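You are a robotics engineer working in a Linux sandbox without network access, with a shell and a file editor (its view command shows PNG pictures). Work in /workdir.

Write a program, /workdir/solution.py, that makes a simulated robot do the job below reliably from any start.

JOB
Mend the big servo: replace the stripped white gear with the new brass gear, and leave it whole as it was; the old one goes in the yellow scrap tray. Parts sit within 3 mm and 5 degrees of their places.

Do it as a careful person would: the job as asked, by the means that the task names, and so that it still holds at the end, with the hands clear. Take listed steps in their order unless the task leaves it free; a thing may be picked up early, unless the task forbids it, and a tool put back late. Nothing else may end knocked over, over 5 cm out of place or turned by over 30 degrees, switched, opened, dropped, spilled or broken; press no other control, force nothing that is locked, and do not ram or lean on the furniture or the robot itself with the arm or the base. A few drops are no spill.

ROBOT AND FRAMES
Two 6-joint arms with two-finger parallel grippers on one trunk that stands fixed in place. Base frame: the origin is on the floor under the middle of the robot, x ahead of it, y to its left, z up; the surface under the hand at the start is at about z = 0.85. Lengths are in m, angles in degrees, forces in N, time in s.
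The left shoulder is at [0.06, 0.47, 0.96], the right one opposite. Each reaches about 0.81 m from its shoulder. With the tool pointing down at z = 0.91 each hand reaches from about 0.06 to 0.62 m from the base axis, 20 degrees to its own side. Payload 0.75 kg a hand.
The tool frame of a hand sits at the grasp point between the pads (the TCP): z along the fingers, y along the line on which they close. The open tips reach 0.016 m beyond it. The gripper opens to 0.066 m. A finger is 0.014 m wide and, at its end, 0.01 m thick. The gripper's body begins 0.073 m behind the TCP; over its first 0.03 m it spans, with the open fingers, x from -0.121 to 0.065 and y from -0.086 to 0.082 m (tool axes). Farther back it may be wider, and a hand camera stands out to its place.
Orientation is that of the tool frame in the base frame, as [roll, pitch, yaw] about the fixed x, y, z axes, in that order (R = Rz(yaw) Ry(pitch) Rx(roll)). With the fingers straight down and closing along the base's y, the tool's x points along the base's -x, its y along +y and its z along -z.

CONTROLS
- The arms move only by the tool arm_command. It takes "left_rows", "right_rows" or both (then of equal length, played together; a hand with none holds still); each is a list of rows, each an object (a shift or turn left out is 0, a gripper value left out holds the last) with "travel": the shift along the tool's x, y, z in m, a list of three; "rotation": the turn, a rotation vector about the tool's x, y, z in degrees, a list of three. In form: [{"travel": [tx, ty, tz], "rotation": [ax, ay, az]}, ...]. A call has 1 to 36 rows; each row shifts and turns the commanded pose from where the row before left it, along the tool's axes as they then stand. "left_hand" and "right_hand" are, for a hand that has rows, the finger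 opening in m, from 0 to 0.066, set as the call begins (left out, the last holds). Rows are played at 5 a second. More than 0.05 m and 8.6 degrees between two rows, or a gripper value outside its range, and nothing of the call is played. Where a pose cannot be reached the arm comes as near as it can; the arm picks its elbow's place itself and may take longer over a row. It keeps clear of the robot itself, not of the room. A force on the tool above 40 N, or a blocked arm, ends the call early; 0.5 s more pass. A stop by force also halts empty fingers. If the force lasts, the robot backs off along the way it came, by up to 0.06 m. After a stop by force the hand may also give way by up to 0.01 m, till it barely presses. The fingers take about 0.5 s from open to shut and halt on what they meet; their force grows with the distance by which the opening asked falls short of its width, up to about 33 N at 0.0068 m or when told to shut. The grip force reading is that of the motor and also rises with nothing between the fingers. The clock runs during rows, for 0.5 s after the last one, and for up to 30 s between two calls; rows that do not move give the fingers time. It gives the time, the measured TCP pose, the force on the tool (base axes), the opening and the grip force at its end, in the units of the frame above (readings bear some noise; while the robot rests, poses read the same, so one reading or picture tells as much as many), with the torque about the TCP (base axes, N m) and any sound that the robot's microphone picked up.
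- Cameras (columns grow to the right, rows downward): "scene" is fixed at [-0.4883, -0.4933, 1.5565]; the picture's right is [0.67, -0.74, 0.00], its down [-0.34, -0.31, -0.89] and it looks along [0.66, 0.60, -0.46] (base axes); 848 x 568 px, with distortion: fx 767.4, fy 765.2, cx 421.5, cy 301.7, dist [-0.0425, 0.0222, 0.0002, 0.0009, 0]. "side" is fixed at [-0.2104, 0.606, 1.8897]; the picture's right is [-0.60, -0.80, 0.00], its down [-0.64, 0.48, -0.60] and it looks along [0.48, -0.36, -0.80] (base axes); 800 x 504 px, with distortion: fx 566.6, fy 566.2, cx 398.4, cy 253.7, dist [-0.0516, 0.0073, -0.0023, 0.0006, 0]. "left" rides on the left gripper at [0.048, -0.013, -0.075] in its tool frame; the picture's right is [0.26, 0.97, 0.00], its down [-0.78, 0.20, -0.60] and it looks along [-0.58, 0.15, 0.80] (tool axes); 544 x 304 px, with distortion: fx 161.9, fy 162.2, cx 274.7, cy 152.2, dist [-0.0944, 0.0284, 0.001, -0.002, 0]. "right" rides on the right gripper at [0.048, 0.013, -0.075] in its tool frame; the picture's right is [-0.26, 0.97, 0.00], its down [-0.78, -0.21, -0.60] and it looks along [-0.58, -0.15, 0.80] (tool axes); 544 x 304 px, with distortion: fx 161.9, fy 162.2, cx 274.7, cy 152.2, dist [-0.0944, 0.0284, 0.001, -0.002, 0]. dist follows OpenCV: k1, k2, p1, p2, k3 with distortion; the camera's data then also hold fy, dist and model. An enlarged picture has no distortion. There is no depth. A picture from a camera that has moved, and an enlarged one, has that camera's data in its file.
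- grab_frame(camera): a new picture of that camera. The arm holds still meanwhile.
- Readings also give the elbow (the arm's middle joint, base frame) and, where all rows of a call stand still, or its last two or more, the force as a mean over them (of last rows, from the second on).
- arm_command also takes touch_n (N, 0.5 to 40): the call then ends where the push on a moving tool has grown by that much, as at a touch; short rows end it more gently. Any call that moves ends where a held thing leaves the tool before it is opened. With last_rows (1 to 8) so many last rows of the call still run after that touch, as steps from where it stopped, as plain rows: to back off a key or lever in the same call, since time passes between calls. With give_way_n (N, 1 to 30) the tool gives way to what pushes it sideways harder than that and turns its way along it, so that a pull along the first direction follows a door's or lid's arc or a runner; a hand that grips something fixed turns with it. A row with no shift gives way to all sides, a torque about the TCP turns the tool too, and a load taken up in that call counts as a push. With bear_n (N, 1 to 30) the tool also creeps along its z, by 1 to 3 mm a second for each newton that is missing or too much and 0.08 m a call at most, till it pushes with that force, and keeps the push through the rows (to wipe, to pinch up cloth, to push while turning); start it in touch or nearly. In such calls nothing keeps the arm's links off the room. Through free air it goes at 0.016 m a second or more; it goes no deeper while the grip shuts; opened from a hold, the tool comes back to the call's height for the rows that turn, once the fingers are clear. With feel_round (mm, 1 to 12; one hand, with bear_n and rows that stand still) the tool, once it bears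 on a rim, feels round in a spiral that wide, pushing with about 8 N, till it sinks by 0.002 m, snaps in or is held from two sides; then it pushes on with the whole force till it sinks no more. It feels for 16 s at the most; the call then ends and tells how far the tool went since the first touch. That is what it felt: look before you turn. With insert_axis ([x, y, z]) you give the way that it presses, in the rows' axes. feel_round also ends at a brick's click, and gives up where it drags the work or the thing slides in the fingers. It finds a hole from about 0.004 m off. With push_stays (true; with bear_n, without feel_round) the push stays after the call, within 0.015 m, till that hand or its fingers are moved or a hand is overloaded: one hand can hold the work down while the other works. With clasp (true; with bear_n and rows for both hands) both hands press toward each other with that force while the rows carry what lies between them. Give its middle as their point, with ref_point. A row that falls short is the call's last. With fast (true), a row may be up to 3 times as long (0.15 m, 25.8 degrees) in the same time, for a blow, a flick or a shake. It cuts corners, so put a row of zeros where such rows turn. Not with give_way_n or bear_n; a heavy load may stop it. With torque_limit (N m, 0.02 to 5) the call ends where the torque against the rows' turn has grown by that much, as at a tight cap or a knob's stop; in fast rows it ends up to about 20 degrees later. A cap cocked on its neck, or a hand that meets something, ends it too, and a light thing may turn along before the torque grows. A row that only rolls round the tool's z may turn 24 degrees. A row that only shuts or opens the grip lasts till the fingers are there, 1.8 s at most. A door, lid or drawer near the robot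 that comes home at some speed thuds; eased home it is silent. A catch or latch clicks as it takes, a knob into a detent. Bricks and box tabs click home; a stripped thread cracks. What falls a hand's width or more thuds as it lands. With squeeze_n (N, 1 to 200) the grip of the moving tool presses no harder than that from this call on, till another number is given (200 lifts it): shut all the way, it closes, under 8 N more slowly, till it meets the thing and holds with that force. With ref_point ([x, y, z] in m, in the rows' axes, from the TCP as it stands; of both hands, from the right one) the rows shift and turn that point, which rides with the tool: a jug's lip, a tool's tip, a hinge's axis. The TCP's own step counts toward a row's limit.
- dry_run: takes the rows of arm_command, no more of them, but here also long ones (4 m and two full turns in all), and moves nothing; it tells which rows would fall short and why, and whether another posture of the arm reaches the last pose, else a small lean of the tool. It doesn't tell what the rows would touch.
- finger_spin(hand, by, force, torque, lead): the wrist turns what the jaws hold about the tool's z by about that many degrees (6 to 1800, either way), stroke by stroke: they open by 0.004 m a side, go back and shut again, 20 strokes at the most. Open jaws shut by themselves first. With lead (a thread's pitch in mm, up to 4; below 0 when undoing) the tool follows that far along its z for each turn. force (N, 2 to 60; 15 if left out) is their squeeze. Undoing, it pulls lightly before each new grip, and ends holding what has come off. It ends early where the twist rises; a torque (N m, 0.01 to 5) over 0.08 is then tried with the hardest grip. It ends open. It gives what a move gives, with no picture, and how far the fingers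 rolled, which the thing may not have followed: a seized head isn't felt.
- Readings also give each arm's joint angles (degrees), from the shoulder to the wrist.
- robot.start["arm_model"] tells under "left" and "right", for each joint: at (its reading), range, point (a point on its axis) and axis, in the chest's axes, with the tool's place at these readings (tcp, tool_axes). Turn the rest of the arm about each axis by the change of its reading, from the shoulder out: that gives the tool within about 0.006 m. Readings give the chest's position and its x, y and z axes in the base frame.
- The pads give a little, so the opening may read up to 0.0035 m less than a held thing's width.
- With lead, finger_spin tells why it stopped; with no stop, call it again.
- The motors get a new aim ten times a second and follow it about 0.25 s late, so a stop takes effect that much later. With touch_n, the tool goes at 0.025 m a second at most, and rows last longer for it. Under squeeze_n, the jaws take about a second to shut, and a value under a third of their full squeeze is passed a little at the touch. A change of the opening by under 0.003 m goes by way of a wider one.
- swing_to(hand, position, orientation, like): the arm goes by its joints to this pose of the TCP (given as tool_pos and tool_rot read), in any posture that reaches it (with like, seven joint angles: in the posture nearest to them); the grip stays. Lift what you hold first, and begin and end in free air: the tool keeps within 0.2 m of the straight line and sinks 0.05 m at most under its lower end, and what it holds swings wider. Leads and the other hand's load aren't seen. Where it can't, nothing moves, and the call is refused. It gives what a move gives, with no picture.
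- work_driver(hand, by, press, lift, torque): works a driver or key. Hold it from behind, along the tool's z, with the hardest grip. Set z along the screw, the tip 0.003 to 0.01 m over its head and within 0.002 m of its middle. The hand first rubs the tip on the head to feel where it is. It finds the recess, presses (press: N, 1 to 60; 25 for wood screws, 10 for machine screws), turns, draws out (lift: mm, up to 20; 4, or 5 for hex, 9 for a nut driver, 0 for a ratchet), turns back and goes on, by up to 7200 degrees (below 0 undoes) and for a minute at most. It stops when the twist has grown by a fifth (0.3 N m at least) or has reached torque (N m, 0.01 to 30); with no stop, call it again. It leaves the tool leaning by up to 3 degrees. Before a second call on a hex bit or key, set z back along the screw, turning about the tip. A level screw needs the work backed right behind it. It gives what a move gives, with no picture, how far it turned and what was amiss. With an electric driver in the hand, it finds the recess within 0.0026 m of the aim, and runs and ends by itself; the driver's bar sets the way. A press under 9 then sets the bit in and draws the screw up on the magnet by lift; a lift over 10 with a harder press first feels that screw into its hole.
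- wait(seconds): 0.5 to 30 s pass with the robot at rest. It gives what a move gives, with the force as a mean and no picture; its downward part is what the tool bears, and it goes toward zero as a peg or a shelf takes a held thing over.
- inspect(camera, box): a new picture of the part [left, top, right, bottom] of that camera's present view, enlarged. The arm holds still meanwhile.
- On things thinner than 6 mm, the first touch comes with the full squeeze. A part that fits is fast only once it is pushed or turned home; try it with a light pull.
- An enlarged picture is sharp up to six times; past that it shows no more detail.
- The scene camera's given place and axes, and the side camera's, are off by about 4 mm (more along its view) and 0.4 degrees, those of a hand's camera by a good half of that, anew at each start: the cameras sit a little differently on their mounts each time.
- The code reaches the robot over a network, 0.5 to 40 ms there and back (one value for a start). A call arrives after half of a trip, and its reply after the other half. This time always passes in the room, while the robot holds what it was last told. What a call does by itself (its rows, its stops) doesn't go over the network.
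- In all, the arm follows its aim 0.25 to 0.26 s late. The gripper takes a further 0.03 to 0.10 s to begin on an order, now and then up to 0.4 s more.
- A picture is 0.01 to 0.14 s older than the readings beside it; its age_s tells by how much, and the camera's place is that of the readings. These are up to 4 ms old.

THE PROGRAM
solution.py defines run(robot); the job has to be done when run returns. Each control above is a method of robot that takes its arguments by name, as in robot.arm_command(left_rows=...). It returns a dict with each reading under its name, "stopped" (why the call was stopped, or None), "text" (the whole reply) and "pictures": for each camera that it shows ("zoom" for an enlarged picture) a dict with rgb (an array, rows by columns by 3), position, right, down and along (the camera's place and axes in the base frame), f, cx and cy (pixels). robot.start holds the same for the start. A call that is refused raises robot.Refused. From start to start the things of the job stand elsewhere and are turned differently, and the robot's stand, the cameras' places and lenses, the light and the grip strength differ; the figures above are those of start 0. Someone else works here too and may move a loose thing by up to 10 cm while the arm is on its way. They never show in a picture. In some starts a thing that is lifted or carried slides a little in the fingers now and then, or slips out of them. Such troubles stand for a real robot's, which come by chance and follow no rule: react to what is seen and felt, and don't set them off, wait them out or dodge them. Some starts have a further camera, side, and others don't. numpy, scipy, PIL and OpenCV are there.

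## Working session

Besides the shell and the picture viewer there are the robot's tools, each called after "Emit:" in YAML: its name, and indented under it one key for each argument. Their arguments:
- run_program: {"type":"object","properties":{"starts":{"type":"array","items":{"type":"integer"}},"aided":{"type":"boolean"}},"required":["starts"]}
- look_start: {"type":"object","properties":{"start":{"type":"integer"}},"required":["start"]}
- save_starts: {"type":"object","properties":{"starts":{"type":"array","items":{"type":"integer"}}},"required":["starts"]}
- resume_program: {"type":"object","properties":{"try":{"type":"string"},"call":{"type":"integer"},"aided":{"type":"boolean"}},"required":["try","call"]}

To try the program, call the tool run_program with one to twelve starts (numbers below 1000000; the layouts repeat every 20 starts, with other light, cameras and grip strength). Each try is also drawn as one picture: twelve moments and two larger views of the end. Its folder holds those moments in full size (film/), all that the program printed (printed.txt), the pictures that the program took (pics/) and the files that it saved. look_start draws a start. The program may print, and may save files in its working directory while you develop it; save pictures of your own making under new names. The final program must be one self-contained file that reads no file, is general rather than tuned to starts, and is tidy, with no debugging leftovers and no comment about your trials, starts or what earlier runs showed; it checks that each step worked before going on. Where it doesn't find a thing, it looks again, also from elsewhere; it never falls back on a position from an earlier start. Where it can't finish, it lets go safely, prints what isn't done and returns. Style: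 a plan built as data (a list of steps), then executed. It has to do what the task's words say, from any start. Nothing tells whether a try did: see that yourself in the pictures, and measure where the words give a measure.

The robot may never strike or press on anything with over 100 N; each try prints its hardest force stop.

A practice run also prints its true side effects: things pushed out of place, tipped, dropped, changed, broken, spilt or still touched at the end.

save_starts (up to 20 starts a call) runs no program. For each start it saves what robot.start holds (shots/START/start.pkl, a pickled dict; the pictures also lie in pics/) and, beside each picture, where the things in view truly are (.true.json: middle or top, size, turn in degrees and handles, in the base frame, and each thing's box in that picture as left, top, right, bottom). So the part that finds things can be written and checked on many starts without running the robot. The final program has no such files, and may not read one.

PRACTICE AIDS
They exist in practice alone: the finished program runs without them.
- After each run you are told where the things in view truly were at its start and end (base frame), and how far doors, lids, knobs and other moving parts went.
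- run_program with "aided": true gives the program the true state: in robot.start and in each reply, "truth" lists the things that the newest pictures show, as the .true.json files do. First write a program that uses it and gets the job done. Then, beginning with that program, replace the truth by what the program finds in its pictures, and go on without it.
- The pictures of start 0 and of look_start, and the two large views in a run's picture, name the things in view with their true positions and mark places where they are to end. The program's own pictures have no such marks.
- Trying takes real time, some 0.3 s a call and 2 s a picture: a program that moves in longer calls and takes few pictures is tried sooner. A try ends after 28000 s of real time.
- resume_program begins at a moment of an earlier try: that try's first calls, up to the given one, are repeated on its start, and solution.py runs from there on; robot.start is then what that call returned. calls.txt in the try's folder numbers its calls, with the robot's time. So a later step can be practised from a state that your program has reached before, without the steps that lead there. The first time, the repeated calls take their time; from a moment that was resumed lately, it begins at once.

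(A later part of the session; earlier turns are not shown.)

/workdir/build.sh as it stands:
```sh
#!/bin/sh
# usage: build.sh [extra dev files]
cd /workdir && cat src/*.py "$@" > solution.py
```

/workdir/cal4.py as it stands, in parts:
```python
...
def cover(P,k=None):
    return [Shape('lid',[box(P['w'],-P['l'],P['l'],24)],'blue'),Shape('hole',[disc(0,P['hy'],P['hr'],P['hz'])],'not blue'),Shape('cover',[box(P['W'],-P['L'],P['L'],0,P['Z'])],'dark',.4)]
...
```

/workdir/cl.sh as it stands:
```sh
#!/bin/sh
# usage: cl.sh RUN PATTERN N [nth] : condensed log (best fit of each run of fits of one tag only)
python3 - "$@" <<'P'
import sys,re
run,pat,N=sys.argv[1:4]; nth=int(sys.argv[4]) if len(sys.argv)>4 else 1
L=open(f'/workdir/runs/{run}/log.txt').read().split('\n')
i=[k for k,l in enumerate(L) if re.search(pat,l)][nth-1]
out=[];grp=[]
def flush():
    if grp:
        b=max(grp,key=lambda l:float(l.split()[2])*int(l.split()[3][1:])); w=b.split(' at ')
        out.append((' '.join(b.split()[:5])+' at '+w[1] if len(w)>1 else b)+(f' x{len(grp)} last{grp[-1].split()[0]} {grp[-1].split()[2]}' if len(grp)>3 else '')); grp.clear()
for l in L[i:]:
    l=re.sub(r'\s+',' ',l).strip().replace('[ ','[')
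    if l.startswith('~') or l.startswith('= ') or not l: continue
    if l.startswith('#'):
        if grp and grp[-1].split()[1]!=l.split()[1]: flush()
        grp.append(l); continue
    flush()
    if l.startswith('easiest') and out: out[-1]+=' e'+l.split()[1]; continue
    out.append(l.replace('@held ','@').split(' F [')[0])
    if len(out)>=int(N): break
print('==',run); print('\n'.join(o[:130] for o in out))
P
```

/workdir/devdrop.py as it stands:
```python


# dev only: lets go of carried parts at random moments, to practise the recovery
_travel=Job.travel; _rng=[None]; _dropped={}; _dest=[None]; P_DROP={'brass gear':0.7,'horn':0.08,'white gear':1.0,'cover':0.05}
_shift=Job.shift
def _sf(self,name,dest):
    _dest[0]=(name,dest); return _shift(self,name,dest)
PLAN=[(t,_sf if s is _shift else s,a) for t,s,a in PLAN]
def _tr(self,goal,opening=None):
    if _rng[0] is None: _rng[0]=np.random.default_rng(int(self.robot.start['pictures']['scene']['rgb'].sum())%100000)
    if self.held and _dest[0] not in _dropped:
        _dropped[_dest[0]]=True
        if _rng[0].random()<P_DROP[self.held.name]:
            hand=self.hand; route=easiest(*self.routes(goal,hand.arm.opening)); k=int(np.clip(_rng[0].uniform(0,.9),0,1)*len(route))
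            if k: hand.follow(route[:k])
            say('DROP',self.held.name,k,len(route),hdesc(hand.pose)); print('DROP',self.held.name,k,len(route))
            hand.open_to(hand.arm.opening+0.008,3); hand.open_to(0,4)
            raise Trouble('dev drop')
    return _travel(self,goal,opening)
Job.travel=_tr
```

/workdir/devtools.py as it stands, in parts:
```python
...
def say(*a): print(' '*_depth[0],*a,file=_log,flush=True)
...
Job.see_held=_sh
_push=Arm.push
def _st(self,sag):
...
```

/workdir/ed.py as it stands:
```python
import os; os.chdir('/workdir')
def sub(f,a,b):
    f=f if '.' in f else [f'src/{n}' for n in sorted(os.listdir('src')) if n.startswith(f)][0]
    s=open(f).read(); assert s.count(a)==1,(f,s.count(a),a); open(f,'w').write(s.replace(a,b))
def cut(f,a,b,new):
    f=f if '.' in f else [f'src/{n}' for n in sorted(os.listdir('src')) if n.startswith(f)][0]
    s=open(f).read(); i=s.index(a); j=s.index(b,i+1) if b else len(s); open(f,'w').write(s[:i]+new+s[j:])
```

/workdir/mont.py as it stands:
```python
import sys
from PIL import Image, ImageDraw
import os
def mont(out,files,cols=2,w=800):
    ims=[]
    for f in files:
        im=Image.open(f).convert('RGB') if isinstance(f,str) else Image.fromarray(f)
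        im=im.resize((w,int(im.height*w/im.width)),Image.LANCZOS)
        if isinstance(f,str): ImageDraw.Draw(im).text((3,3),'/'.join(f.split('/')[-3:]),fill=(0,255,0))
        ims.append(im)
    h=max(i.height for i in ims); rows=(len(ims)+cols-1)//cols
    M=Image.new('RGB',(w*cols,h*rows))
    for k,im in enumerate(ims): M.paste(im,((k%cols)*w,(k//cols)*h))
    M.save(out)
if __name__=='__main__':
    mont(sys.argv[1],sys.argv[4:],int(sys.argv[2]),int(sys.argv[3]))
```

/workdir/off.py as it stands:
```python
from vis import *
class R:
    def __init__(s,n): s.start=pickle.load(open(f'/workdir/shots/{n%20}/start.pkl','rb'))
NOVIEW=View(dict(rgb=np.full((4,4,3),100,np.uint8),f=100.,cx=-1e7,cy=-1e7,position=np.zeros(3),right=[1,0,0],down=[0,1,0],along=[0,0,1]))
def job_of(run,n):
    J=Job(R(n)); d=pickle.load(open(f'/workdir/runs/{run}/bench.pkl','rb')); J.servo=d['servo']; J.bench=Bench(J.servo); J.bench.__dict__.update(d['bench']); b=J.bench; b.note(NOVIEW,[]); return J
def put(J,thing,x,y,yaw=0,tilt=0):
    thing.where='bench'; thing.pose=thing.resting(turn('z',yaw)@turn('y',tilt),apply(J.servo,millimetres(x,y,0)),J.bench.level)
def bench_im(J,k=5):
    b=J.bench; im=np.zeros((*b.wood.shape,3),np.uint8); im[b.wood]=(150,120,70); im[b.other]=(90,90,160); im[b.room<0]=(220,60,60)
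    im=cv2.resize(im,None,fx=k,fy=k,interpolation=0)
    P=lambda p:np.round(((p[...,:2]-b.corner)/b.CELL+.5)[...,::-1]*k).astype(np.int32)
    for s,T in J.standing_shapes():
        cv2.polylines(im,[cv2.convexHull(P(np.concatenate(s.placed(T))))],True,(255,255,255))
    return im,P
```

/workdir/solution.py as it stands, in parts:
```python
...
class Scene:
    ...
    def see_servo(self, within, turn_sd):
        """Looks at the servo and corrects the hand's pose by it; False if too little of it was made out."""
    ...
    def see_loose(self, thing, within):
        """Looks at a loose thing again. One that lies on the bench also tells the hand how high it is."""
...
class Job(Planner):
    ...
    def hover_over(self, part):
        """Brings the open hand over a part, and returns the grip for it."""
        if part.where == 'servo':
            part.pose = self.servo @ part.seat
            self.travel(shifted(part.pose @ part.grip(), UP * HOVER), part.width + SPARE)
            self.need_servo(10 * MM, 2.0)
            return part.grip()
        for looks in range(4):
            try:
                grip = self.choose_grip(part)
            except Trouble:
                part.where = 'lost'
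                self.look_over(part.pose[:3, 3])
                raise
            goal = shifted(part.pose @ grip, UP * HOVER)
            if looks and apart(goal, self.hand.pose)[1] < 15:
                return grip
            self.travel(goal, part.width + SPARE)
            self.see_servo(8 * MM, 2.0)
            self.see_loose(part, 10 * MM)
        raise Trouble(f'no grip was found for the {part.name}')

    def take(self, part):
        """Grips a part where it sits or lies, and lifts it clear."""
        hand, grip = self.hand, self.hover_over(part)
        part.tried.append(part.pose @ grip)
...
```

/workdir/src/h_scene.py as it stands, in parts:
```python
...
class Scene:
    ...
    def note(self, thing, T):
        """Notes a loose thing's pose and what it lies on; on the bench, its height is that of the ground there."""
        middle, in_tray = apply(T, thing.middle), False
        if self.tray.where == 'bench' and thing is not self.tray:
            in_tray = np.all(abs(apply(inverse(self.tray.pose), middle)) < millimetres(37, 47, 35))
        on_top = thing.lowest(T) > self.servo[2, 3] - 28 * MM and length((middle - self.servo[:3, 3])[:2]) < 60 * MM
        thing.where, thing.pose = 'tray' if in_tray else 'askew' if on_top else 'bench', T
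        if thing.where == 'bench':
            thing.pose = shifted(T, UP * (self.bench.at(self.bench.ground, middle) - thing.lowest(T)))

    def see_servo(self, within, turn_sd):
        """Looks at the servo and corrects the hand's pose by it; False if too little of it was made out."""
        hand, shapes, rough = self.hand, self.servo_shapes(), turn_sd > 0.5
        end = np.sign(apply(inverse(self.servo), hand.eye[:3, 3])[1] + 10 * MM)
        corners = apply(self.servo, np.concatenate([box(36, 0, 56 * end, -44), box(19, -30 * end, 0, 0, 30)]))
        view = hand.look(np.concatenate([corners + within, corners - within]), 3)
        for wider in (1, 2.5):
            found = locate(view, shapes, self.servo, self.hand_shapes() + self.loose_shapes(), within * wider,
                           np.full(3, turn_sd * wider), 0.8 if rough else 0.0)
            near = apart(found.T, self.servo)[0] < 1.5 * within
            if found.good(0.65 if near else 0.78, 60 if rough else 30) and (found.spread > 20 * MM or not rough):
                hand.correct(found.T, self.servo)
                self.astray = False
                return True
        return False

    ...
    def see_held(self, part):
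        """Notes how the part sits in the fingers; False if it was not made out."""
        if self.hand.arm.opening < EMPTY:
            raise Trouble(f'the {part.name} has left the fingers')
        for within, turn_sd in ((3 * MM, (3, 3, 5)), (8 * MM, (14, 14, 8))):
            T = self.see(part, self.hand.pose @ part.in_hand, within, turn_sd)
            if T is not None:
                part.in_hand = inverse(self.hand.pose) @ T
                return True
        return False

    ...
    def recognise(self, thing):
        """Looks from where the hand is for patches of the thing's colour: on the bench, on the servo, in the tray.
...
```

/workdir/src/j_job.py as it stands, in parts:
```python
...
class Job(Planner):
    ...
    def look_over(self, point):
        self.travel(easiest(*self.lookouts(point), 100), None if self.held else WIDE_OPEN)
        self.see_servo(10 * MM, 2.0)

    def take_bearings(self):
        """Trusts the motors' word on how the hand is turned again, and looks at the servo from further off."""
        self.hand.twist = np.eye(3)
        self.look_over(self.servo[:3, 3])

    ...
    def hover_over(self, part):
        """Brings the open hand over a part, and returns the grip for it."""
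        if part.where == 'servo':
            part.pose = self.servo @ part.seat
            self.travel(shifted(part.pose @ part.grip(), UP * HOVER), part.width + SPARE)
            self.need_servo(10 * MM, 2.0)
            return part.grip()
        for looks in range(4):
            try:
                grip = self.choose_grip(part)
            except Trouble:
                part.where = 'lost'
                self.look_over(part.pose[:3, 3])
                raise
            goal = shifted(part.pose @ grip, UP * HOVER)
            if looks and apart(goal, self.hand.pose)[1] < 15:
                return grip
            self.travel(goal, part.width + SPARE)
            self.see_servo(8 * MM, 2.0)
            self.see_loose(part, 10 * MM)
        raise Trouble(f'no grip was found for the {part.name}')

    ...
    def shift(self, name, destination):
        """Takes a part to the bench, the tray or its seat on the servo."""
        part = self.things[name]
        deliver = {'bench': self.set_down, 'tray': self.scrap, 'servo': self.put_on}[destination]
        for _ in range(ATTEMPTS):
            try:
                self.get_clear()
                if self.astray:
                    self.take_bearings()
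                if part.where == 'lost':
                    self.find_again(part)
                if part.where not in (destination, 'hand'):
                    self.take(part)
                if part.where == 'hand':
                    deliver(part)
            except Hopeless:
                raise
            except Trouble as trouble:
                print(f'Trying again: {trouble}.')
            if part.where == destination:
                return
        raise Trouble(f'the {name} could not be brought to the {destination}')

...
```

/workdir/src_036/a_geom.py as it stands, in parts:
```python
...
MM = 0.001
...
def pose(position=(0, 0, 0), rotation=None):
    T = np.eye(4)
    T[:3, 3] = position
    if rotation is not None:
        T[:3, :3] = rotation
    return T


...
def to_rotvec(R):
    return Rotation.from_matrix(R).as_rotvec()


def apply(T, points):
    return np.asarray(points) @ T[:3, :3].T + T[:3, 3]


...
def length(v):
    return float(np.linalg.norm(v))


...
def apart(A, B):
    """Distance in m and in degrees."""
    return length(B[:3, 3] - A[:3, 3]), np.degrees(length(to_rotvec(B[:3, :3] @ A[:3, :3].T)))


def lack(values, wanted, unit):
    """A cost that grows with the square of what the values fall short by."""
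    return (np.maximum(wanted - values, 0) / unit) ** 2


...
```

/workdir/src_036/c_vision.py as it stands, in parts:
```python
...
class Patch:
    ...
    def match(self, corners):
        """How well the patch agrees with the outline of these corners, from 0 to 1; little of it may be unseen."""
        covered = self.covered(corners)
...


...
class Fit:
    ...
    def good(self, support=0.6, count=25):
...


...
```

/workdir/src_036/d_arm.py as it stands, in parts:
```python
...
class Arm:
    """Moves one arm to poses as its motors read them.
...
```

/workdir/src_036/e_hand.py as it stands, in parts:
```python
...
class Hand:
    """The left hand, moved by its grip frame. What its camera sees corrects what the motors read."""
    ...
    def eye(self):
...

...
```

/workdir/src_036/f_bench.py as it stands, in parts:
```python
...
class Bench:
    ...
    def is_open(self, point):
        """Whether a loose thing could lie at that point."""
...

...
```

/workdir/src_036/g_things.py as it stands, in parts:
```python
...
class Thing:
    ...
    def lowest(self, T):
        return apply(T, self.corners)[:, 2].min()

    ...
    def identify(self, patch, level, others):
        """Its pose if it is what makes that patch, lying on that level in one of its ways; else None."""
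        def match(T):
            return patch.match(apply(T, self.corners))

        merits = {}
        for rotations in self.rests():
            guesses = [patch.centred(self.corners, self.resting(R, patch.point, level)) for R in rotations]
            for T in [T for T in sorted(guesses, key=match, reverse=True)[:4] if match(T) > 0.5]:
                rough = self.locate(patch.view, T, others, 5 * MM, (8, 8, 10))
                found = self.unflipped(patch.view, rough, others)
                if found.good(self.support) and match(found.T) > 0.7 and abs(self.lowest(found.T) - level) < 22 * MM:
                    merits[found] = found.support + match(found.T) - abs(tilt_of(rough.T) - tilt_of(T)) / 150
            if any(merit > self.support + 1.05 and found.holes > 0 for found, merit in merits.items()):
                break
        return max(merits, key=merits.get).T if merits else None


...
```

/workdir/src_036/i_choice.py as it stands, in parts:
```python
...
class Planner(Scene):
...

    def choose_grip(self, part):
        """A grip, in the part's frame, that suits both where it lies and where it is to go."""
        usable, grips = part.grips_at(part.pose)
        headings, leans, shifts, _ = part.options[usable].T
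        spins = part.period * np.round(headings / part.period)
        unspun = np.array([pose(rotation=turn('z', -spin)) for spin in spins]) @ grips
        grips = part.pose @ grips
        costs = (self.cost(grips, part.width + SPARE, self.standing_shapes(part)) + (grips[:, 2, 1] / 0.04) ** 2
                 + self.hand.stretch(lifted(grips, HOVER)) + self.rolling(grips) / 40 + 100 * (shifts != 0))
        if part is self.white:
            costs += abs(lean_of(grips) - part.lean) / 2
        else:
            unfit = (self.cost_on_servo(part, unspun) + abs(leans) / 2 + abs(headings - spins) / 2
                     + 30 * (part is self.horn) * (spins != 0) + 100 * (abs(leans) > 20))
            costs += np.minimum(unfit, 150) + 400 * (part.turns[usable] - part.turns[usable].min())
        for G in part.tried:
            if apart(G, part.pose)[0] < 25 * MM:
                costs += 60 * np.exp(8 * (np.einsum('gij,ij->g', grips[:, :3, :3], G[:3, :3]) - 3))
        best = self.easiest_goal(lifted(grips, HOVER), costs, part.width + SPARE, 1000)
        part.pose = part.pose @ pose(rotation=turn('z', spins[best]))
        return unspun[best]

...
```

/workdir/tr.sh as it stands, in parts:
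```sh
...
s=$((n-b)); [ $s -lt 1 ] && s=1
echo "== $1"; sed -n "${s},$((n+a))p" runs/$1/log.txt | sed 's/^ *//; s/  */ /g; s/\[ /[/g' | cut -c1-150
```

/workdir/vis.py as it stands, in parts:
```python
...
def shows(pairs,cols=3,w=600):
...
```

```bash
cd /workdir && cp -r src src_037 && python3 - <<'E'
from ed import *
sub('h_','''        on_top = thing.lowest(T) > self.servo[2, 3] - 28 * MM and length((middle - self.servo[:3, 3])[:2]) < 60 * MM
''','''        height = thing.lowest(T) - self.bench.level
        on_top = height > 22 * MM and length((middle - self.servo[:3, 3])[:2]) < 60 * MM
        if self.cover.where == 'bench' and thing is not self.cover:
            on_top |= height > 14 * MM and length((middle - apply(self.cover.pose, self.cover.middle))[:2]) < 40 * MM
''')
sub('h_','''        """Looks at the servo and corrects the hand's pose by it; False if too little of it was made out."""
''','''        """Looks at the servo and corrects the hand's pose by it; False if too little of it was made out.

        The larger the correction, the better the model has to match.
        """
''')
sub('h_','''            near = apart(found.T, self.servo)[0] < 1.5 * within
            if found.good(0.65 if near else 0.78, 60 if rough else 30) and (found.spread > 20 * MM or not rough):
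''','''            distance, angle = apart(found.T, self.servo)
            wanted = (0.85, 150) if angle > 7 else (0.65 if distance < 1.5 * within else 0.78, 60 if rough else 30)
            if found.good(*wanted) and (found.spread > 20 * MM or not rough):
''')
sub('h_','''                if T is not None:
                    self.note(thing, T)
                    return True
''','''                if T is not None and bench.is_open(T[:3, 3]):
                    self.note(thing, T)
                    return True
''')
sub('g_','''                if found.good(self.support) and match(found.T) > 0.7 and abs(self.lowest(found.T) - level) < 22 * MM:
''','''                height = self.lowest(found.T) - level
                if found.good(max(self.support, 0.6), 50) and match(found.T) > 0.7 and -22 * MM < height < 32 * MM:
''')
sub('i_','''    def choose_grip(self, part):
        """A grip, in the part's frame, that suits both where it lies and where it is to go."""
''','''    def choose_grip(self, part, reluctance):
        """A grip, in the part's frame, that suits both where it lies and where it is to go.

        `reluctance` is what it costs to turn the hand any further.
        """
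''')
sub('i_','''        for G in part.tried:
            if apart(G, part.pose)[0] < 25 * MM:
                costs += 60 * np.exp(8 * (np.einsum('gij,ij->g', grips[:, :3, :3], G[:3, :3]) - 3))
''','''        costs += reluctance * (angles_to(self.hand.pose, grips) > 14)
        for G in part.tried:
            if apart(G, part.pose)[0] < 25 * MM:
                costs += 60 * np.exp(-(angles_to(G, grips) / 20) ** 2)
''')
sub('a_','''def lack(values''','''def angles_to(T, poses):
    return np.degrees(Rotation.from_matrix(poses[:, :3, :3] @ T[:3, :3].T).magnitude())


def lack(values''')
sub('j_','grip = self.choose_grip(part)','grip = self.choose_grip(part, 30 * looks)')
sub('j_','''        """Trusts the motors' word on how the hand is turned again, and looks at the servo from further off."""
        self.hand.twist = np.eye(3)
''','''        """Trusts the motors' word on where the hand is again, and looks at the servo from further off."""
        self.hand.offset, self.hand.twist = np.zeros(3), np.eye(3)
''')
sub('j_','''                print(f'Trying again: {trouble}.')
''','''                print(f'Trying again: {trouble}.')
                self.astray |= self.held is None
''')
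E
awk 'length>120' src/*.py; grep -n "choose_grip" off.py mc.py devtools.py | head
```

```text
mc.py:7:for m in (Planner.choose_grip,): m.__globals__['easiest']=easiest
mc.py:35:        try: g=J.choose_grip(p); G=p.pose@g; res.append((LAST[0],xy(J,T),J.hand.stretch(G[None])[0]))
devtools.py:33:        if getattr(r,'shape',0)==(4,4): say('=',hdesc(r) if name=='choose_drop' else desc(r if name=='choose_grip' else rel(r)))
devtools.py:36:for _m in 'spot_servo recognise find choose_grip choose_spot choose_drop travel look_over take lift let_go set_down scrap put_on engage press_home give_up take_bearings find_again find_servo survey shift withdraw'.split():
```

```bash
cd /workdir && python3 - <<'E'
from ed import *
sub('j_','''                self.look_over(part.pose[:3, 3])
                raise
''','''                self.look_over(part.pose[:3, 3])
                self.recognise(part)
                raise
''')
s=open('mc.py').read().replace('J.choose_grip(p)','J.choose_grip(p,0)'); open('mc.py','w').write(s)
s=open('devtools.py').read()
s=s.replace("_push=Arm.push","""_corr=Hand.correct
def _co(self,seen,true):
    _corr(self,seen,true)
    if np.degrees(length(to_rotvec(self.twist)))>7: say('twist',np.degrees(to_rotvec(self.twist)),self.offset*1000)
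Hand.correct=_co
_push=Arm.push""")
open('devtools.py','w').write(s)
E
sed -i "s/'white gear':1.0/'white gear':0.6/" devdrop.py; ./build.sh devtools.py devdrop.py
```

```text
(no output)
```

Emit:
run_program:
  starts: [213,206,212,160,162,164,167,168]
  aided: true

```text
start 213: the program ran to its end; ended at 413 s after 320 calls; force stops 0; side effects: none; picture: runs/038_start213/film.png
truly, at the start (base frame, m): new brass gear middle [0.431, -0.05, 0.858], turned 19.0 degrees; black gear cover middle [0.455, 0.08, 0.912], turned -90.0 degrees; red servo horn middle [0.455, 0.061, 0.934], turned -90.0 degrees; scrap tray top [0.445, -0.15, 0.854], turned -90.0 degrees; yellow scrap tray middle [0.445, -0.15, 0.862], turned -90.0 degrees; aa battery middle [0.52, -0.34, 0.857], turned -77.0 degrees; big servo leaflet middle [0.47, 0.472, 0.983], turned -90.0 degrees
truly, at the end (base frame, m): new brass gear middle [0.455, 0.081, 0.908], turned -18.0 degrees; black gear cover middle [0.455, 0.08, 0.912], turned -90.0 degrees; red servo horn middle [0.455, 0.061, 0.934], turned -90.0 degrees; stripped white gear middle [0.448, -0.126, 0.862], turned -126.0 degrees; scrap tray top [0.447, -0.15, 0.854], turned -90.0 degrees; yellow scrap tray middle [0.447, -0.15, 0.862], turned -90.0 degrees; wire cutters middle [0.703, 0.052, 0.855], turned -21.0 degrees; wire cutters handle middle [0.702, 0.084, 0.856], turned to -0.0 degrees (shut 0.0, open 22.0); aa battery middle [0.52, -0.34, 0.857], turned -77.0 degrees; big servo leaflet middle [0.47, 0.472, 0.983], turned -90.0 degrees; camera tripod middle [0.855, 0.062, 1.115], turned -39.0 degrees
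truly, parts that move: wire cutters handle turns from 0 (shut) to 22 (open) degrees: -0 at the start, -0 to -0 on the way, -0 at the end
DROP white gear 7 12
Trying again: dev drop.
The servo is mended.

start 206: the program ran to its end; ended at 387 s after 318 calls; force stops 0; side effects: none; picture: runs/038_start206/film.png
truly, at the start (base frame, m): new brass gear middle [0.431, 0.279, 0.858], turned 177.0 degrees; black gear cover middle [0.355, 0.18, 0.912], turned -90.0 degrees; red servo horn middle [0.355, 0.161, 0.934], turned -90.0 degrees; scrap tray top [0.345, -0.05, 0.854], turned -90.0 degrees; big servo leaflet middle [0.399, 0.57, 0.983], turned -90.0 degrees; wire cutters handle middle [0.602, 0.184, 0.856], turned to -0.0 degrees (shut 0.0, open 22.0); wire cutters middle [0.603, 0.152, 0.855], turned -21.0 degrees; aa battery middle [0.42, -0.24, 0.857], turned -77.0 degrees; camera tripod middle [0.755, 0.162, 1.115], turned -39.0 degrees; yellow scrap tray middle [0.345, -0.05, 0.862], turned -90.0 degrees
truly, at the end (base frame, m): new brass gear middle [0.355, 0.181, 0.908], turned -42.0 degrees; black gear cover middle [0.355, 0.18, 0.912], turned -90.0 degrees; red servo horn middle [0.355, 0.161, 0.934], turned -90.0 degrees; stripped white gear middle [0.346, -0.051, 0.862], turned -63.0 degrees; scrap tray top [0.345, -0.05, 0.854], turned -90.0 degrees; yellow scrap tray middle [0.345, -0.05, 0.862], turned -90.0 degrees; wire cutters middle [0.603, 0.152, 0.855], turned -21.0 degrees; wire cutters handle middle [0.602, 0.184, 0.856], turned to -0.0 degrees (shut 0.0, open 22.0); aa battery middle [0.42, -0.24, 0.857], turned -77.0 degrees; big servo leaflet middle [0.399, 0.57, 0.983], turned -90.0 degrees
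truly, parts that move: wire cutters handle turns from 0 (shut) to 22 (open) degrees: -0 at the start, -0 to -0 on the way, -0 at the end
DROP brass gear 31 42
Trying again: dev drop.
The brass gear cannot be fitted as it is held; setting it down for a new grip.
The servo is mended.

start 212: the program ran to its end; ended at 458 s after 322 calls; force stops 0; side effects: none; picture: runs/038_start212/film.png
truly, at the start (base frame, m): new brass gear middle [0.437, 0.159, 0.858], turned 131.0 degrees; black gear cover middle [0.355, 0.13, 0.912], turned -90.0 degrees; red servo horn middle [0.355, 0.111, 0.934], turned -90.0 degrees; scrap tray top [0.345, -0.1, 0.854], turned -90.0 degrees; yellow scrap tray middle [0.345, -0.1, 0.862], turned -90.0 degrees; big servo leaflet middle [0.374, 0.494, 0.983], turned -93.0 degrees; aa battery middle [0.42, -0.29, 0.857], turned -77.0 degrees; wire cutters middle [0.603, 0.102, 0.855], turned -21.0 degrees; wire cutters handle middle [0.602, 0.134, 0.856], turned to -0.0 degrees (shut 0.0, open 22.0); camera tripod middle [0.755, 0.112, 1.115], turned -39.0 degrees
truly, at the end (base frame, m): new brass gear middle [0.355, 0.131, 0.908], turned -162.0 degrees; black gear cover middle [0.355, 0.13, 0.912], turned -90.0 degrees; red servo horn middle [0.355, 0.111, 0.934], turned -151.0 degrees; stripped white gear middle [0.353, -0.111, 0.862], turned 65.0 degrees; scrap tray top [0.345, -0.1, 0.854], turned -90.0 degrees; yellow scrap tray middle [0.345, -0.1, 0.862], turned -90.0 degrees; aa battery middle [0.42, -0.29, 0.857], turned -77.0 degrees; wire cutters middle [0.603, 0.102, 0.855], turned -21.0 degrees; big servo leaflet middle [0.374, 0.494, 0.983], turned -93.0 degrees; wire cutters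 handle middle [0.602, 0.134, 0.856], turned to -0.0 degrees (shut 0.0, open 22.0); camera tripod middle [0.755, 0.112, 1.115], turned -39.0 degrees
truly, parts that move: wire cutters handle turns from 0 (shut) to 22 (open) degrees: -0 at the start, -0 to -0 on the way, -0 at the end
DROP horn 3 11
Trying again: dev drop.
DROP white gear 2 15
Trying again: dev drop.
DROP brass gear 6 18
Trying again: dev drop.
Trying again: the cover is not where it was last seen.
The servo is mended.

start 160: the program ran to its end; ended at 1337 s after 476 calls; force stops 0; side effects: none; picture: runs/038_start160/film.png
truly, at the start (base frame, m): new brass gear middle [0.283, 0.222, 0.858], turned -12.0 degrees; black gear cover middle [0.355, 0.18, 0.912], turned -90.0 degrees; red servo horn middle [0.355, 0.161, 0.934], turned -90.0 degrees; scrap tray top [0.345, -0.05, 0.854], turned -90.0 degrees; big servo leaflet middle [0.376, 0.554, 0.983], turned -93.0 degrees; aa battery middle [0.42, -0.24, 0.857], turned -77.0 degrees; wire cutters handle middle [0.602, 0.184, 0.856], turned to -0.0 degrees (shut 0.0, open 22.0); wire cutters middle [0.603, 0.152, 0.855], turned -21.0 degrees; circuit board middle [0.61, 0.63, 0.856], turned -103.0 degrees; camera tripod middle [0.755, 0.162, 1.115], turned -39.0 degrees
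truly, at the end (base frame, m): new brass gear middle [0.355, 0.181, 0.908], turned -30.0 degrees; black gear cover middle [0.284, 0.186, 0.862], turned 90.0 degrees; red servo horn middle [0.29, 0.077, 0.858], turned -90.0 degrees; stripped white gear middle [0.343, -0.051, 0.862], turned -60.0 degrees; scrap tray top [0.344, -0.051, 0.854], turned -90.0 degrees; yellow scrap tray middle [0.344, -0.051, 0.862], turned -90.0 degrees; wire cutters middle [0.603, 0.152, 0.855], turned -21.0 degrees; wire cutters handle middle [0.602, 0.184, 0.856], turned to -0.0 degrees (shut 0.0, open 22.0); big servo leaflet middle [0.376, 0.554, 0.983], turned -93.0 degrees; aa battery middle [0.42, -0.24, 0.857], turned -77.0 degrees; camera tripod middle [0.755, 0.162, 1.115], turned -39.0 degrees
truly, parts that move: wire cutters handle turns from 0 (shut) to 22 (open) degrees: -0 at the start, -0 to -0 on the way, -0 at the end
DROP brass gear 3 8
Trying again: dev drop.
DROP cover 8 12
Trying again: dev drop.
The cover cannot be fitted as it is held; setting it down for a new grip.
Trying again: the cover is not where it was last seen.
Trying again: the cover is not where it was last seen.
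Trying again: the cover is not where it was last seen.
Trying again: the cover is not where it was last seen.
Trying again: the cover is not where it was last seen.
Trying again: the cover is not where it was last seen.
Trying again: the cover is not where it was last seen.
Trying again: the cover is not where it was last seen.
Trying again: the cover is not where it was last seen.
Trying again: the cover is not where it was last seen.
Trying again: the cover is not where it was last seen.
Trying again: the cover is not where it was last seen.
Trying again: the cover is not where it was last seen.
Trying again: the cover is not where it was last seen.
The cover cannot be fitted as it is held; setting it down for a new grip.
The cover cannot be fitted as it is held; setting it down for a new grip.
Trying again: something is in the way of the hand.
Trying again: something is in the way of the hand.
Stopped: the cover could not be brought to the servo. Not done: put the cover back; put the horn back; take the hand away.

start 162: the program ran to its end; ended at 341 s after 290 calls; force stops 0; side effects: gear stripped was dropped, not set down; picture: runs/038_start162/film.png
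truly, at the start (base frame, m): new brass gear middle [0.296, 0.191, 0.86], turned 31.0 degrees; black gear cover middle [0.355, 0.08, 0.912], turned -90.0 degrees; red servo horn middle [0.355, 0.061, 0.934], turned -90.0 degrees; scrap tray top [0.352, -0.035, 0.854], turned 97.0 degrees; yellow scrap tray middle [0.352, -0.035, 0.862], turned 97.0 degrees; big servo leaflet middle [0.379, 0.462, 0.983], turned -89.0 degrees; aa battery middle [0.42, -0.34, 0.857], turned -77.0 degrees; wire cutters middle [0.603, 0.052, 0.855], turned -21.0 degrees; wire cutters handle middle [0.602, 0.084, 0.856], turned to -0.0 degrees (shut 0.0, open 22.0); camera tripod middle [0.755, 0.062, 1.115], turned -39.0 degrees
truly, at the end (base frame, m): new brass gear middle [0.355, 0.081, 0.908], turned 6.0 degrees; black gear cover middle [0.355, 0.08, 0.912], turned -90.0 degrees; red servo horn middle [0.355, 0.061, 0.934], turned -90.0 degrees; stripped white gear middle [0.363, -0.05, 0.862], turned 26.0 degrees; scrap tray top [0.352, -0.037, 0.854], turned 97.0 degrees; yellow scrap tray middle [0.352, -0.037, 0.862], turned 97.0 degrees; aa battery middle [0.42, -0.34, 0.857], turned -77.0 degrees; wire cutters middle [0.603, 0.052, 0.855], turned -21.0 degrees; wire cutters handle middle [0.602, 0.084, 0.856], turned to -0.0 degrees (shut 0.0, open 22.0); big servo leaflet middle [0.379, 0.462, 0.983], turned -89.0 degrees
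truly, parts that move: wire cutters handle turns from 0 (shut) to 22 (open) degrees: -0 at the start, -0 to -0 on the way, -0 at the end
DROP white gear 3 10
Trying again: dev drop.
DROP brass gear 9 13
Trying again: dev drop.
The servo is mended.

start 164: the program ran to its end; ended at 335 s after 273 calls; force stops 0; side effects: none; picture: runs/038_start164/film.png
truly, at the start (base frame, m): new brass gear middle [0.451, 0.117, 0.858], turned 8.0 degrees; black gear cover middle [0.355, 0.23, 0.912], turned -90.0 degrees; red servo horn middle [0.355, 0.211, 0.934], turned -90.0 degrees; scrap tray top [0.345, 0.0, 0.854], turned -90.0 degrees; big servo leaflet middle [0.371, 0.622, 0.983], turned -90.0 degrees; wire cutters handle middle [0.602, 0.234, 0.856], turned to -0.0 degrees (shut 0.0, open 22.0); camera tripod middle [0.755, 0.212, 1.115], turned -39.0 degrees; wire cutters middle [0.603, 0.202, 0.855], turned -21.0 degrees; aa battery middle [0.42, -0.19, 0.857], turned -77.0 degrees; yellow scrap tray middle [0.345, 0.0, 0.862], turned -90.0 degrees
truly, at the end (base frame, m): new brass gear middle [0.355, 0.231, 0.908], turned -66.0 degrees; black gear cover middle [0.355, 0.23, 0.912], turned -90.0 degrees; red servo horn middle [0.355, 0.211, 0.934], turned -90.0 degrees; stripped white gear middle [0.343, 0.0, 0.862], turned -57.0 degrees; scrap tray top [0.345, 0.0, 0.854], turned -90.0 degrees; yellow scrap tray middle [0.345, 0.0, 0.862], turned -90.0 degrees; wire cutters middle [0.603, 0.202, 0.855], turned -21.0 degrees; wire cutters handle middle [0.602, 0.234, 0.856], turned to -0.0 degrees (shut 0.0, open 22.0); big servo leaflet middle [0.371, 0.622, 0.983], turned -90.0 degrees; aa battery middle [0.42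, -0.19, 0.857], turned -77.0 degrees; camera tripod middle [0.755, 0.212, 1.115], turned -39.0 degrees
truly, parts that move: wire cutters handle turns from 0 (shut) to 22 (open) degrees: -0 at the start, -0 to -0 on the way, -0 at the end; tripod pan head turns from -180 (shut) to 180 (open) degrees: -0 at the start, -0 to -0 on the way, -0 at the end; tripod tilt handle turns from -40 (shut) to 80 (open) degrees: -0 at the start, -0 to -0 on the way, -0 at the end
DROP brass gear 13 23
Trying again: dev drop.
The servo is mended.

start 167: the program ran to its end; ended at 539 s after 352 calls; force stops 0; side effects: none; picture: runs/038_start167/film.png
truly, at the start (base frame, m): new brass gear middle [0.488, 0.145, 0.858], turned -89.0 degrees; black gear cover middle [0.405, 0.08, 0.912], turned -90.0 degrees; red servo horn middle [0.405, 0.061, 0.934], turned -90.0 degrees; scrap tray top [0.395, -0.15, 0.854], turned -90.0 degrees; yellow scrap tray middle [0.395, -0.15, 0.862], turned -90.0 degrees; big servo leaflet middle [0.433, 0.454, 0.983], turned -91.0 degrees; aa battery middle [0.47, -0.34, 0.857], turned -77.0 degrees; wire cutters middle [0.653, 0.052, 0.855], turned -21.0 degrees; wire cutters handle middle [0.652, 0.084, 0.856], turned to -0.0 degrees (shut 0.0, open 22.0)
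truly, at the end (base frame, m): new brass gear middle [0.405, 0.081, 0.908], turned -102.0 degrees; black gear cover middle [0.405, 0.08, 0.912], turned -90.0 degrees; red servo horn middle [0.405, 0.061, 0.934], turned -90.0 degrees; stripped white gear middle [0.384, -0.152, 0.863], turned -160.0 degrees; scrap tray top [0.395, -0.151, 0.854], turned -90.0 degrees; yellow scrap tray middle [0.395, -0.151, 0.862], turned -90.0 degrees; aa battery middle [0.47, -0.34, 0.857], turned -77.0 degrees; wire cutters middle [0.653, 0.052, 0.855], turned -21.0 degrees; wire cutters handle middle [0.652, 0.084, 0.856], turned to -0.0 degrees (shut 0.0, open 22.0); big servo leaflet middle [0.433, 0.454, 0.983], turned -91.0 degrees; camera tripod middle [0.805, 0.062, 1.115], turned -39.0 degrees
truly, parts that move: wire cutters handle turns from 0 (shut) to 22 (open) degrees: -0 at the start, -0 to -0 on the way, -0 at the end
DROP white gear 7 14
Trying again: dev drop.
Trying again: the brass gear is not where it was last seen.
The brass gear cannot be fitted as it is held; setting it down for a new grip.
Trying again: the left arm stopped: stopped in row 1 (left hand): the held thing left the tool; the commanded pose is now the measured one.
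The brass gear cannot be fitted as it is held; setting it down for a new grip.
The servo is mended.

start 168: the program ran to its end; ended at 506 s after 405 calls; force stops 0; side effects: none; picture: runs/038_start168/film.png
truly, at the start (base frame, m): new brass gear middle [0.278, 0.007, 0.858], turned -19.0 degrees; black gear cover middle [0.355, 0.08, 0.912], turned -90.0 degrees; red servo horn middle [0.355, 0.061, 0.934], turned -90.0 degrees; scrap tray top [0.345, -0.15, 0.854], turned -90.0 degrees; yellow scrap tray middle [0.345, -0.15, 0.862], turned -90.0 degrees; big servo leaflet middle [0.388, 0.457, 0.983], turned -92.0 degrees; aa battery middle [0.42, -0.34, 0.857], turned -77.0 degrees; wire cutters middle [0.603, 0.052, 0.855], turned -21.0 degrees; wire cutters handle middle [0.602, 0.084, 0.856], turned to -0.0 degrees (shut 0.0, open 22.0); camera tripod middle [0.755, 0.062, 1.115], turned -39.0 degrees
truly, at the end (base frame, m): new brass gear middle [0.355, 0.081, 0.908], turned -66.0 degrees; black gear cover middle [0.355, 0.08, 0.912], turned -90.0 degrees; red servo horn middle [0.355, 0.061, 0.934], turned -90.0 degrees; stripped white gear middle [0.345, -0.151, 0.862], turned -91.0 degrees; scrap tray top [0.345, -0.15, 0.854], turned -90.0 degrees; yellow scrap tray middle [0.345, -0.15, 0.862], turned -90.0 degrees; aa battery middle [0.42, -0.34, 0.857], turned -77.0 degrees; wire cutters middle [0.603, 0.052, 0.855], turned -21.0 degrees; wire cutters handle middle [0.602, 0.084, 0.856], turned to -0.0 degrees (shut 0.0, open 22.0); big servo leaflet middle [0.388, 0.457, 0.983], turned -92.0 degrees
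truly, parts that move: wire cutters handle turns from 0 (shut) to 22 (open) degrees: -0 at the start, -0 to -0 on the way, -0 at the end
DROP brass gear 7 10
Trying again: dev drop.
The brass gear cannot be fitted as it is held; setting it down for a new grip.
DROP horn 3 9
Trying again: dev drop.
The servo is mended.
```

```bash
cd /workdir && ./cl.sh 038_start160 "DROP cover" 110 | cut -c1-150
```

```text
== 038_start160
DROP cover 8 12 [11.7 -63.7 59.4] h-90 l0
TROUBLE dev drop
> find_again cover t=251
> find cover t=251
> recognise cover t=251
TRUE black gear cover [59.0 -144.0 -38.0] yaw 117.0 tilt 180
#87 cover 0.59 n65 h0/s40 at [45.4 -110.6 -12.0] [88.3 0.1 0.5] x6 last#91 0.25
> look_over [0.4 0.1 0.9] t=251 e2
> travel [-73.0 -37.6 140.4] h-180 l-10 0.066 t=251 e15
#92 servo 0.94 n233 h0/s47 d [2.0 -1.8 -0.7] [0.2 -1.7 0.1]
> recognise cover t=266
> look_over [0.5 0.1 0.9] t=266 e4
> travel [27.0 -37.5 140.4] h-180 l-10 0.066 t=266 e7
#93 servo 0.99 n360 h0/s47 d [1.6 -0.2 2.0] [-0.4 0.9 -0.2]
> recognise cover t=270
#94 cover 0.91 n281 h-18/s36 at [58.8 -145.4 -49.2] [-0.4 -0.0 26.4] x12 last#105 0.40
> take cover t=270
> choose_grip cover 0 t=270 e422
> travel [72.5 -173.0 0.8] h116 l-50 0.0534 t=270 e202
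#106 servo 0.00 n0 h0/s0 d [0.0 0.0 0.0] [0.0 0.0 0.0]
#108 cover 0.98 n239 h0/s29 at [67.1 -138.7 -21.5] [-173.5 -45.2 -2.9]
> choose_grip cover 30 t=297 e538
#110 cover 0.91 n248 h0/s35 at [66.2 -137.9 -25.3] [-172.8 -45.3 -3.2]
@cover w37.1 grip [-41.4 0.2 -14.0] [-168.7 -0.1 62.2] off [67.0 -137.6 -24.7] [-172.7 -45.6 -3.3]
> lift cover t=312
#112 cover 0.93 n228 h0/s34 at [65.5 -137.3 2.4] [-171.6 -45.5 -2.7]
@cover w37.4 grip [-41.6 0.2 -14.1] [-168.6 -0.0 62.6] off [65.5 -137.3 2.4] [-171.6 -45.5 -2.7]
> put_on cover t=315
#113 cover 0.92 n222 h0/s34 at [65.6 -137.4 2.7] [-171.6 -45.5 -2.6]
@cover w37.4 grip [-41.6 0.2 -14.1] [-168.6 -0.1 62.6] off [65.6 -137.4 2.7] [-171.6 -45.5 -2.6]
> set_down cover t=315
> choose_spot cover t=315 e34
> travel [-69.0 30.2 -8.5] h0 l38 None t=315 e233
#115 servo 0.82 n43 h0/s7 d [-7.3 6.4 1.0] [2.0 0.3 1.6]
#116 cover 0.90 n220 h0/s34 at [-86.6 32.6 26.1] [-70.2 69.2 -69.5]
@cover w37.5 grip [-41.4 0.3 -14.1] [-168.6 0.0 62.5] off [-86.6 32.6 26.1] [-70.2 69.2 -69.5]
> let_go cover bench t=349
TRUE black gear cover [-73.0 24.0 -12.0] yaw -2.0 tilt 90
#117 cover 0.84 n159 h0/s38 at [-86.5 25.0 -17.5] [-68.8 71.3 -69.6]
> take cover t=354
> choose_grip cover 0 t=354 e259
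> travel [-73.2 24.5 41.1] h-2 l-51 0.0534 t=354 e157
#118 servo 0.82 n109 h0/s10 d [1.2 -2.9 11.8] [-1.8 0.0 1.6]
#120 cover 0.42 n278 h-36/s32 at [-87.0 17.2 -3.1] [-71.0 67.8 -71.2]
TROUBLE the cover is not where it was last seen
> take_bearings t=367
> look_over [0.4 0.2 0.9] t=367 e2
> travel [-84.8 14.4 140.4] h-180 l-10 0.066 t=367 e47
#122 servo 0.89 n239 h0/s46 d [-9.4 10.5 -2.5] [-0.5 -0.1 -2.0]
> find_again cover t=388
> find cover t=388
> recognise cover t=388
#127 cover 0.90 n92 h0/s40 at [-85.1 24.6 -11.9] [70.9 68.5 66.5] x12 last#134 0.32
> take cover t=388
> choose_grip cover 0 t=388 e260
> travel [-71.4 24.2 57.2] h-3 l-51 0.0534 t=388 e46
#136 servo 0.96 n58 h0/s28 d [2.9 -4.9 7.6] [-1.6 1.0 1.2]
#137 cover 0.52 n232 h0/s29 at [-83.4 16.7 -17.2] [69.2 68.5 64.9]
TROUBLE the cover is not where it was last seen
> take_bearings t=412
> look_over [0.4 0.2 0.9] t=412 e2
> travel [-84.8 14.4 140.4] h-180 l-10 0.066 t=412 e46
#139 servo 0.89 n243 h0/s46 d [-9.4 10.8 -2.4] [-0.5 0.0 -1.9]
> find_again cover t=434
> find cover t=434
> recognise cover t=434
#144 cover 0.89 n92 h0/s40 at [-85.0 24.7 -12.0] [70.8 68.6 66.5] x12 last#151 0.42
> take cover t=434
> choose_grip cover 0 t=434 e260
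> travel [-71.3 24.4 57.2] h-2 l-51 0.0534 t=434 e46
#152 servo 0.88 n46 h0/s28 d [1.7 -7.0 6.5] [-0.2 0.1 0.2]
#154 cover 0.44 n264 h-38/s31 at [-85.1 15.8 -5.1] [67.1 71.6 68.1]
TROUBLE the cover is not where it was last seen
> take_bearings t=455
> look_over [0.4 0.2 0.9] t=455 e2
> travel [-84.8 14.4 140.4] h-180 l-10 0.066 t=455 e46
#156 servo 0.90 n245 h0/s46 d [-9.4 10.7 -2.6] [-0.4 -0.0 -1.9]
> find_again cover t=482
> find cover t=482
> recognise cover t=482
#161 cover 0.91 n93 h0/s40 at [-85.2 24.4 -11.9] [70.8 68.6 66.5] x12 last#168 0.29
> take cover t=482
> choose_grip cover 0 t=482 e260
> travel [-71.6 24.1 57.2] h-2 l-51 0.0534 t=482 e46
#169 servo 0.97 n61 h0/s27 d [3.0 -4.7 8.2] [-1.2 0.3 0.8]
#170 cover 0.45 n250 h-35/s32 at [-87.5 22.1 -13.1] [68.2 70.2 68.4]
TROUBLE the cover is not where it was last seen
> take_bearings t=506
> look_over [0.4 0.2 0.9] t=506 e2
> travel [-84.8 14.4 140.4] h-180 l-10 0.066 t=506 e46
#172 servo 0.89 n243 h0/s47 d [-9.6 10.6 -2.5] [-0.5 -0.1 -1.9]
> find_again cover t=524
> find cover t=524
> recognise cover t=524
#179 cover 0.90 n92 h0/s40 at [-85.0 24.5 -11.9] [70.8 68.5 66.4] x12 last#184 0.31
> take cover t=524
> choose_grip cover 0 t=524 e260
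> travel [-71.4 24.2 57.2] h-2 l-51 0.0534 t=524 e46
#185 servo 0.91 n50 h0/s28 d [2.3 -7.3 6.3] [-0.2 0.1 0.3]
#187 cover 0.43 n261 h-34/s31 at [-84.4 15.9 -5.0] [67.2 71.5 68.0]
TROUBLE the cover is not where it was last seen
> take_bearings t=545
> look_over [0.4 0.2 0.9] t=545 e2
> travel [-84.8 14.4 140.4] h-180 l-10 0.066 t=545 e46
#189 servo 0.90 n246 h0/s46 d [-9.2 10.5 -2.5] [-0.4 -0.0 -2.0]
> find_again cover t=564
> find cover t=564
> recognise cover t=564
#194 cover 0.91 n93 h0/s40 at [-61.1 23.5 -12.3] [66.8 -70.6 -71.2] x12 last#201 0.31
> take cover t=564
```

```bash
cd /workdir && python3 -c "
import vis
vis.shows([('038_start160',[117,120,127,137,154,170])],3,600)"
```

```text
(no output)
```

View /workdir/v/a.png

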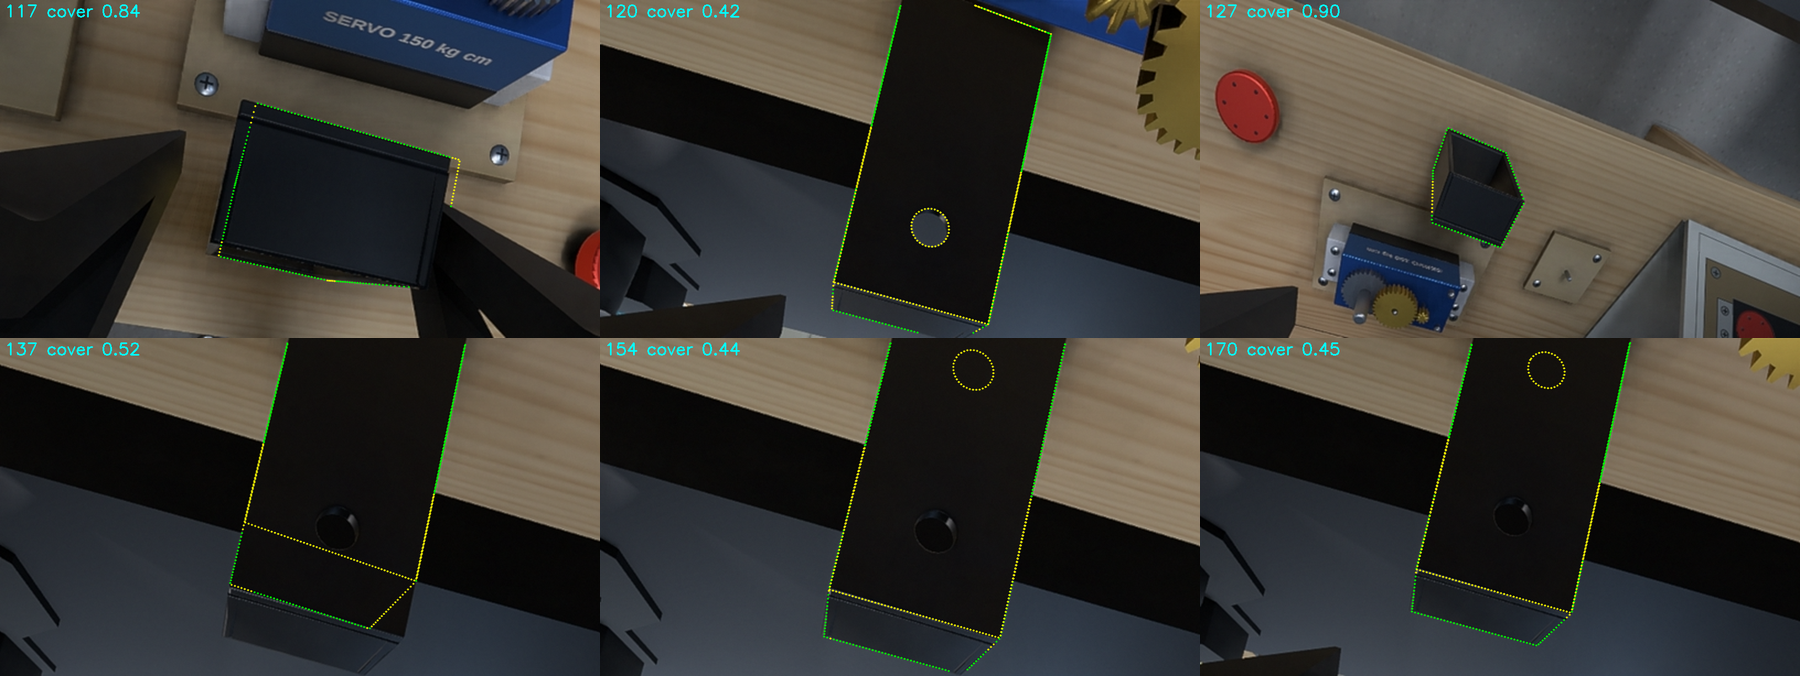

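```bash
cd /workdir && python3 - <<'E'
from ed import *
sub('j_','''            self.see_servo(8 * MM, 2.0)
            self.see_loose(part, 10 * MM)
''','''            self.see_servo(8 * MM, 2.0)
            try:
                self.see_loose(part, 10 * MM)
            except Trouble:
                part.tried.append(part.pose @ grip)
                raise
''')
E
./build.sh && python3 -c "import ast;ast.parse(open('solution.py').read())" && awk 'length>120' solution.py; (python3 -m pyflakes solution.py 2>&1 | head); python3 - <<'E'
import ast,re,collections
src=open('/workdir/solution.py').read(); t=ast.parse(src)
names=collections.Counter(re.findall(r'[A-Za-z_]\w*',src))
for n in ast.walk(t):
    if isinstance(n,(ast.FunctionDef,ast.ClassDef)) and names[n.name]<2: print('unused def',n.name)
    if isinstance(n,ast.Name) and isinstance(n.ctx,ast.Store) and names[n.id]<2: print('unused name',n.id,n.lineno)
    if isinstance(n,ast.Attribute) and isinstance(n.ctx,ast.Store) and names[n.attr]<2: print('unused attr',n.attr,n.lineno)
    if isinstance(n,ast.alias) and names[n.asname or n.name]<2: print('unused import',n.name)
E
grep -n "truth\|open(\|pickle" solution.py; wc -l solution.py; grep -c twist runs/038_*/log.txt
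```

```text
python3.13: No module named pyflakes
unused def run
861:    def is_open(self, point):
1177:                      if length((point - servo[:3, 3])[:2]) < span and bench.is_open(point)]
1181:                if T is not None and bench.is_open(T[:3, 3]):
1672 solution.py
runs/038_start160/log.txt:0
runs/038_start162/log.txt:25
runs/038_start164/log.txt:0
runs/038_start167/log.txt:0
runs/038_start168/log.txt:0
runs/038_start206/log.txt:0
runs/038_start212/log.txt:28
runs/038_start213/log.txt:1
```

```bash
cd /workdir && for s in 162 212 213; do grep twist runs/038_start$s/log.txt | sed 's/^ *//' | awk 'NR%5==1'; done
```

```text
twist [-3.2  2.9  5.7] [-0.1 -5.4  1.0]
twist [-3.9  3.4  4.7] [-5.3  4.0 -6.3]
twist [-3.2  1.9  6.3] [ 10.7   3.4   4.1]
twist [-3.1  1.9  6.6] [ 11.2   3.4   4.0]
twist [-3.1  1.8  6.5] [ 10.4   2.8   4.3]
twist [ 1.9 -5.1 -4.4] [ 3.9 -2.3 -6.2]
twist [ 2.2 -3.7 -6.0] [ 6.3 -6.6 -0.6]
twist [ 2.8 -4.7 -4.5] [ 5.8 -1.6 -9.6]
twist [ 2.2 -5.2 -4.3] [ 4.6 -0.8 -7.6]
twist [ 3.0 -5.1 -4.3] [ 4.1 -3.3 -4.6]
twist [ 3.0 -5.1 -4.3] [ 3.1 -2.6 -5.4]
twist [-3.0  6.7  0.1] [11.0 -0.7  8.7]
```

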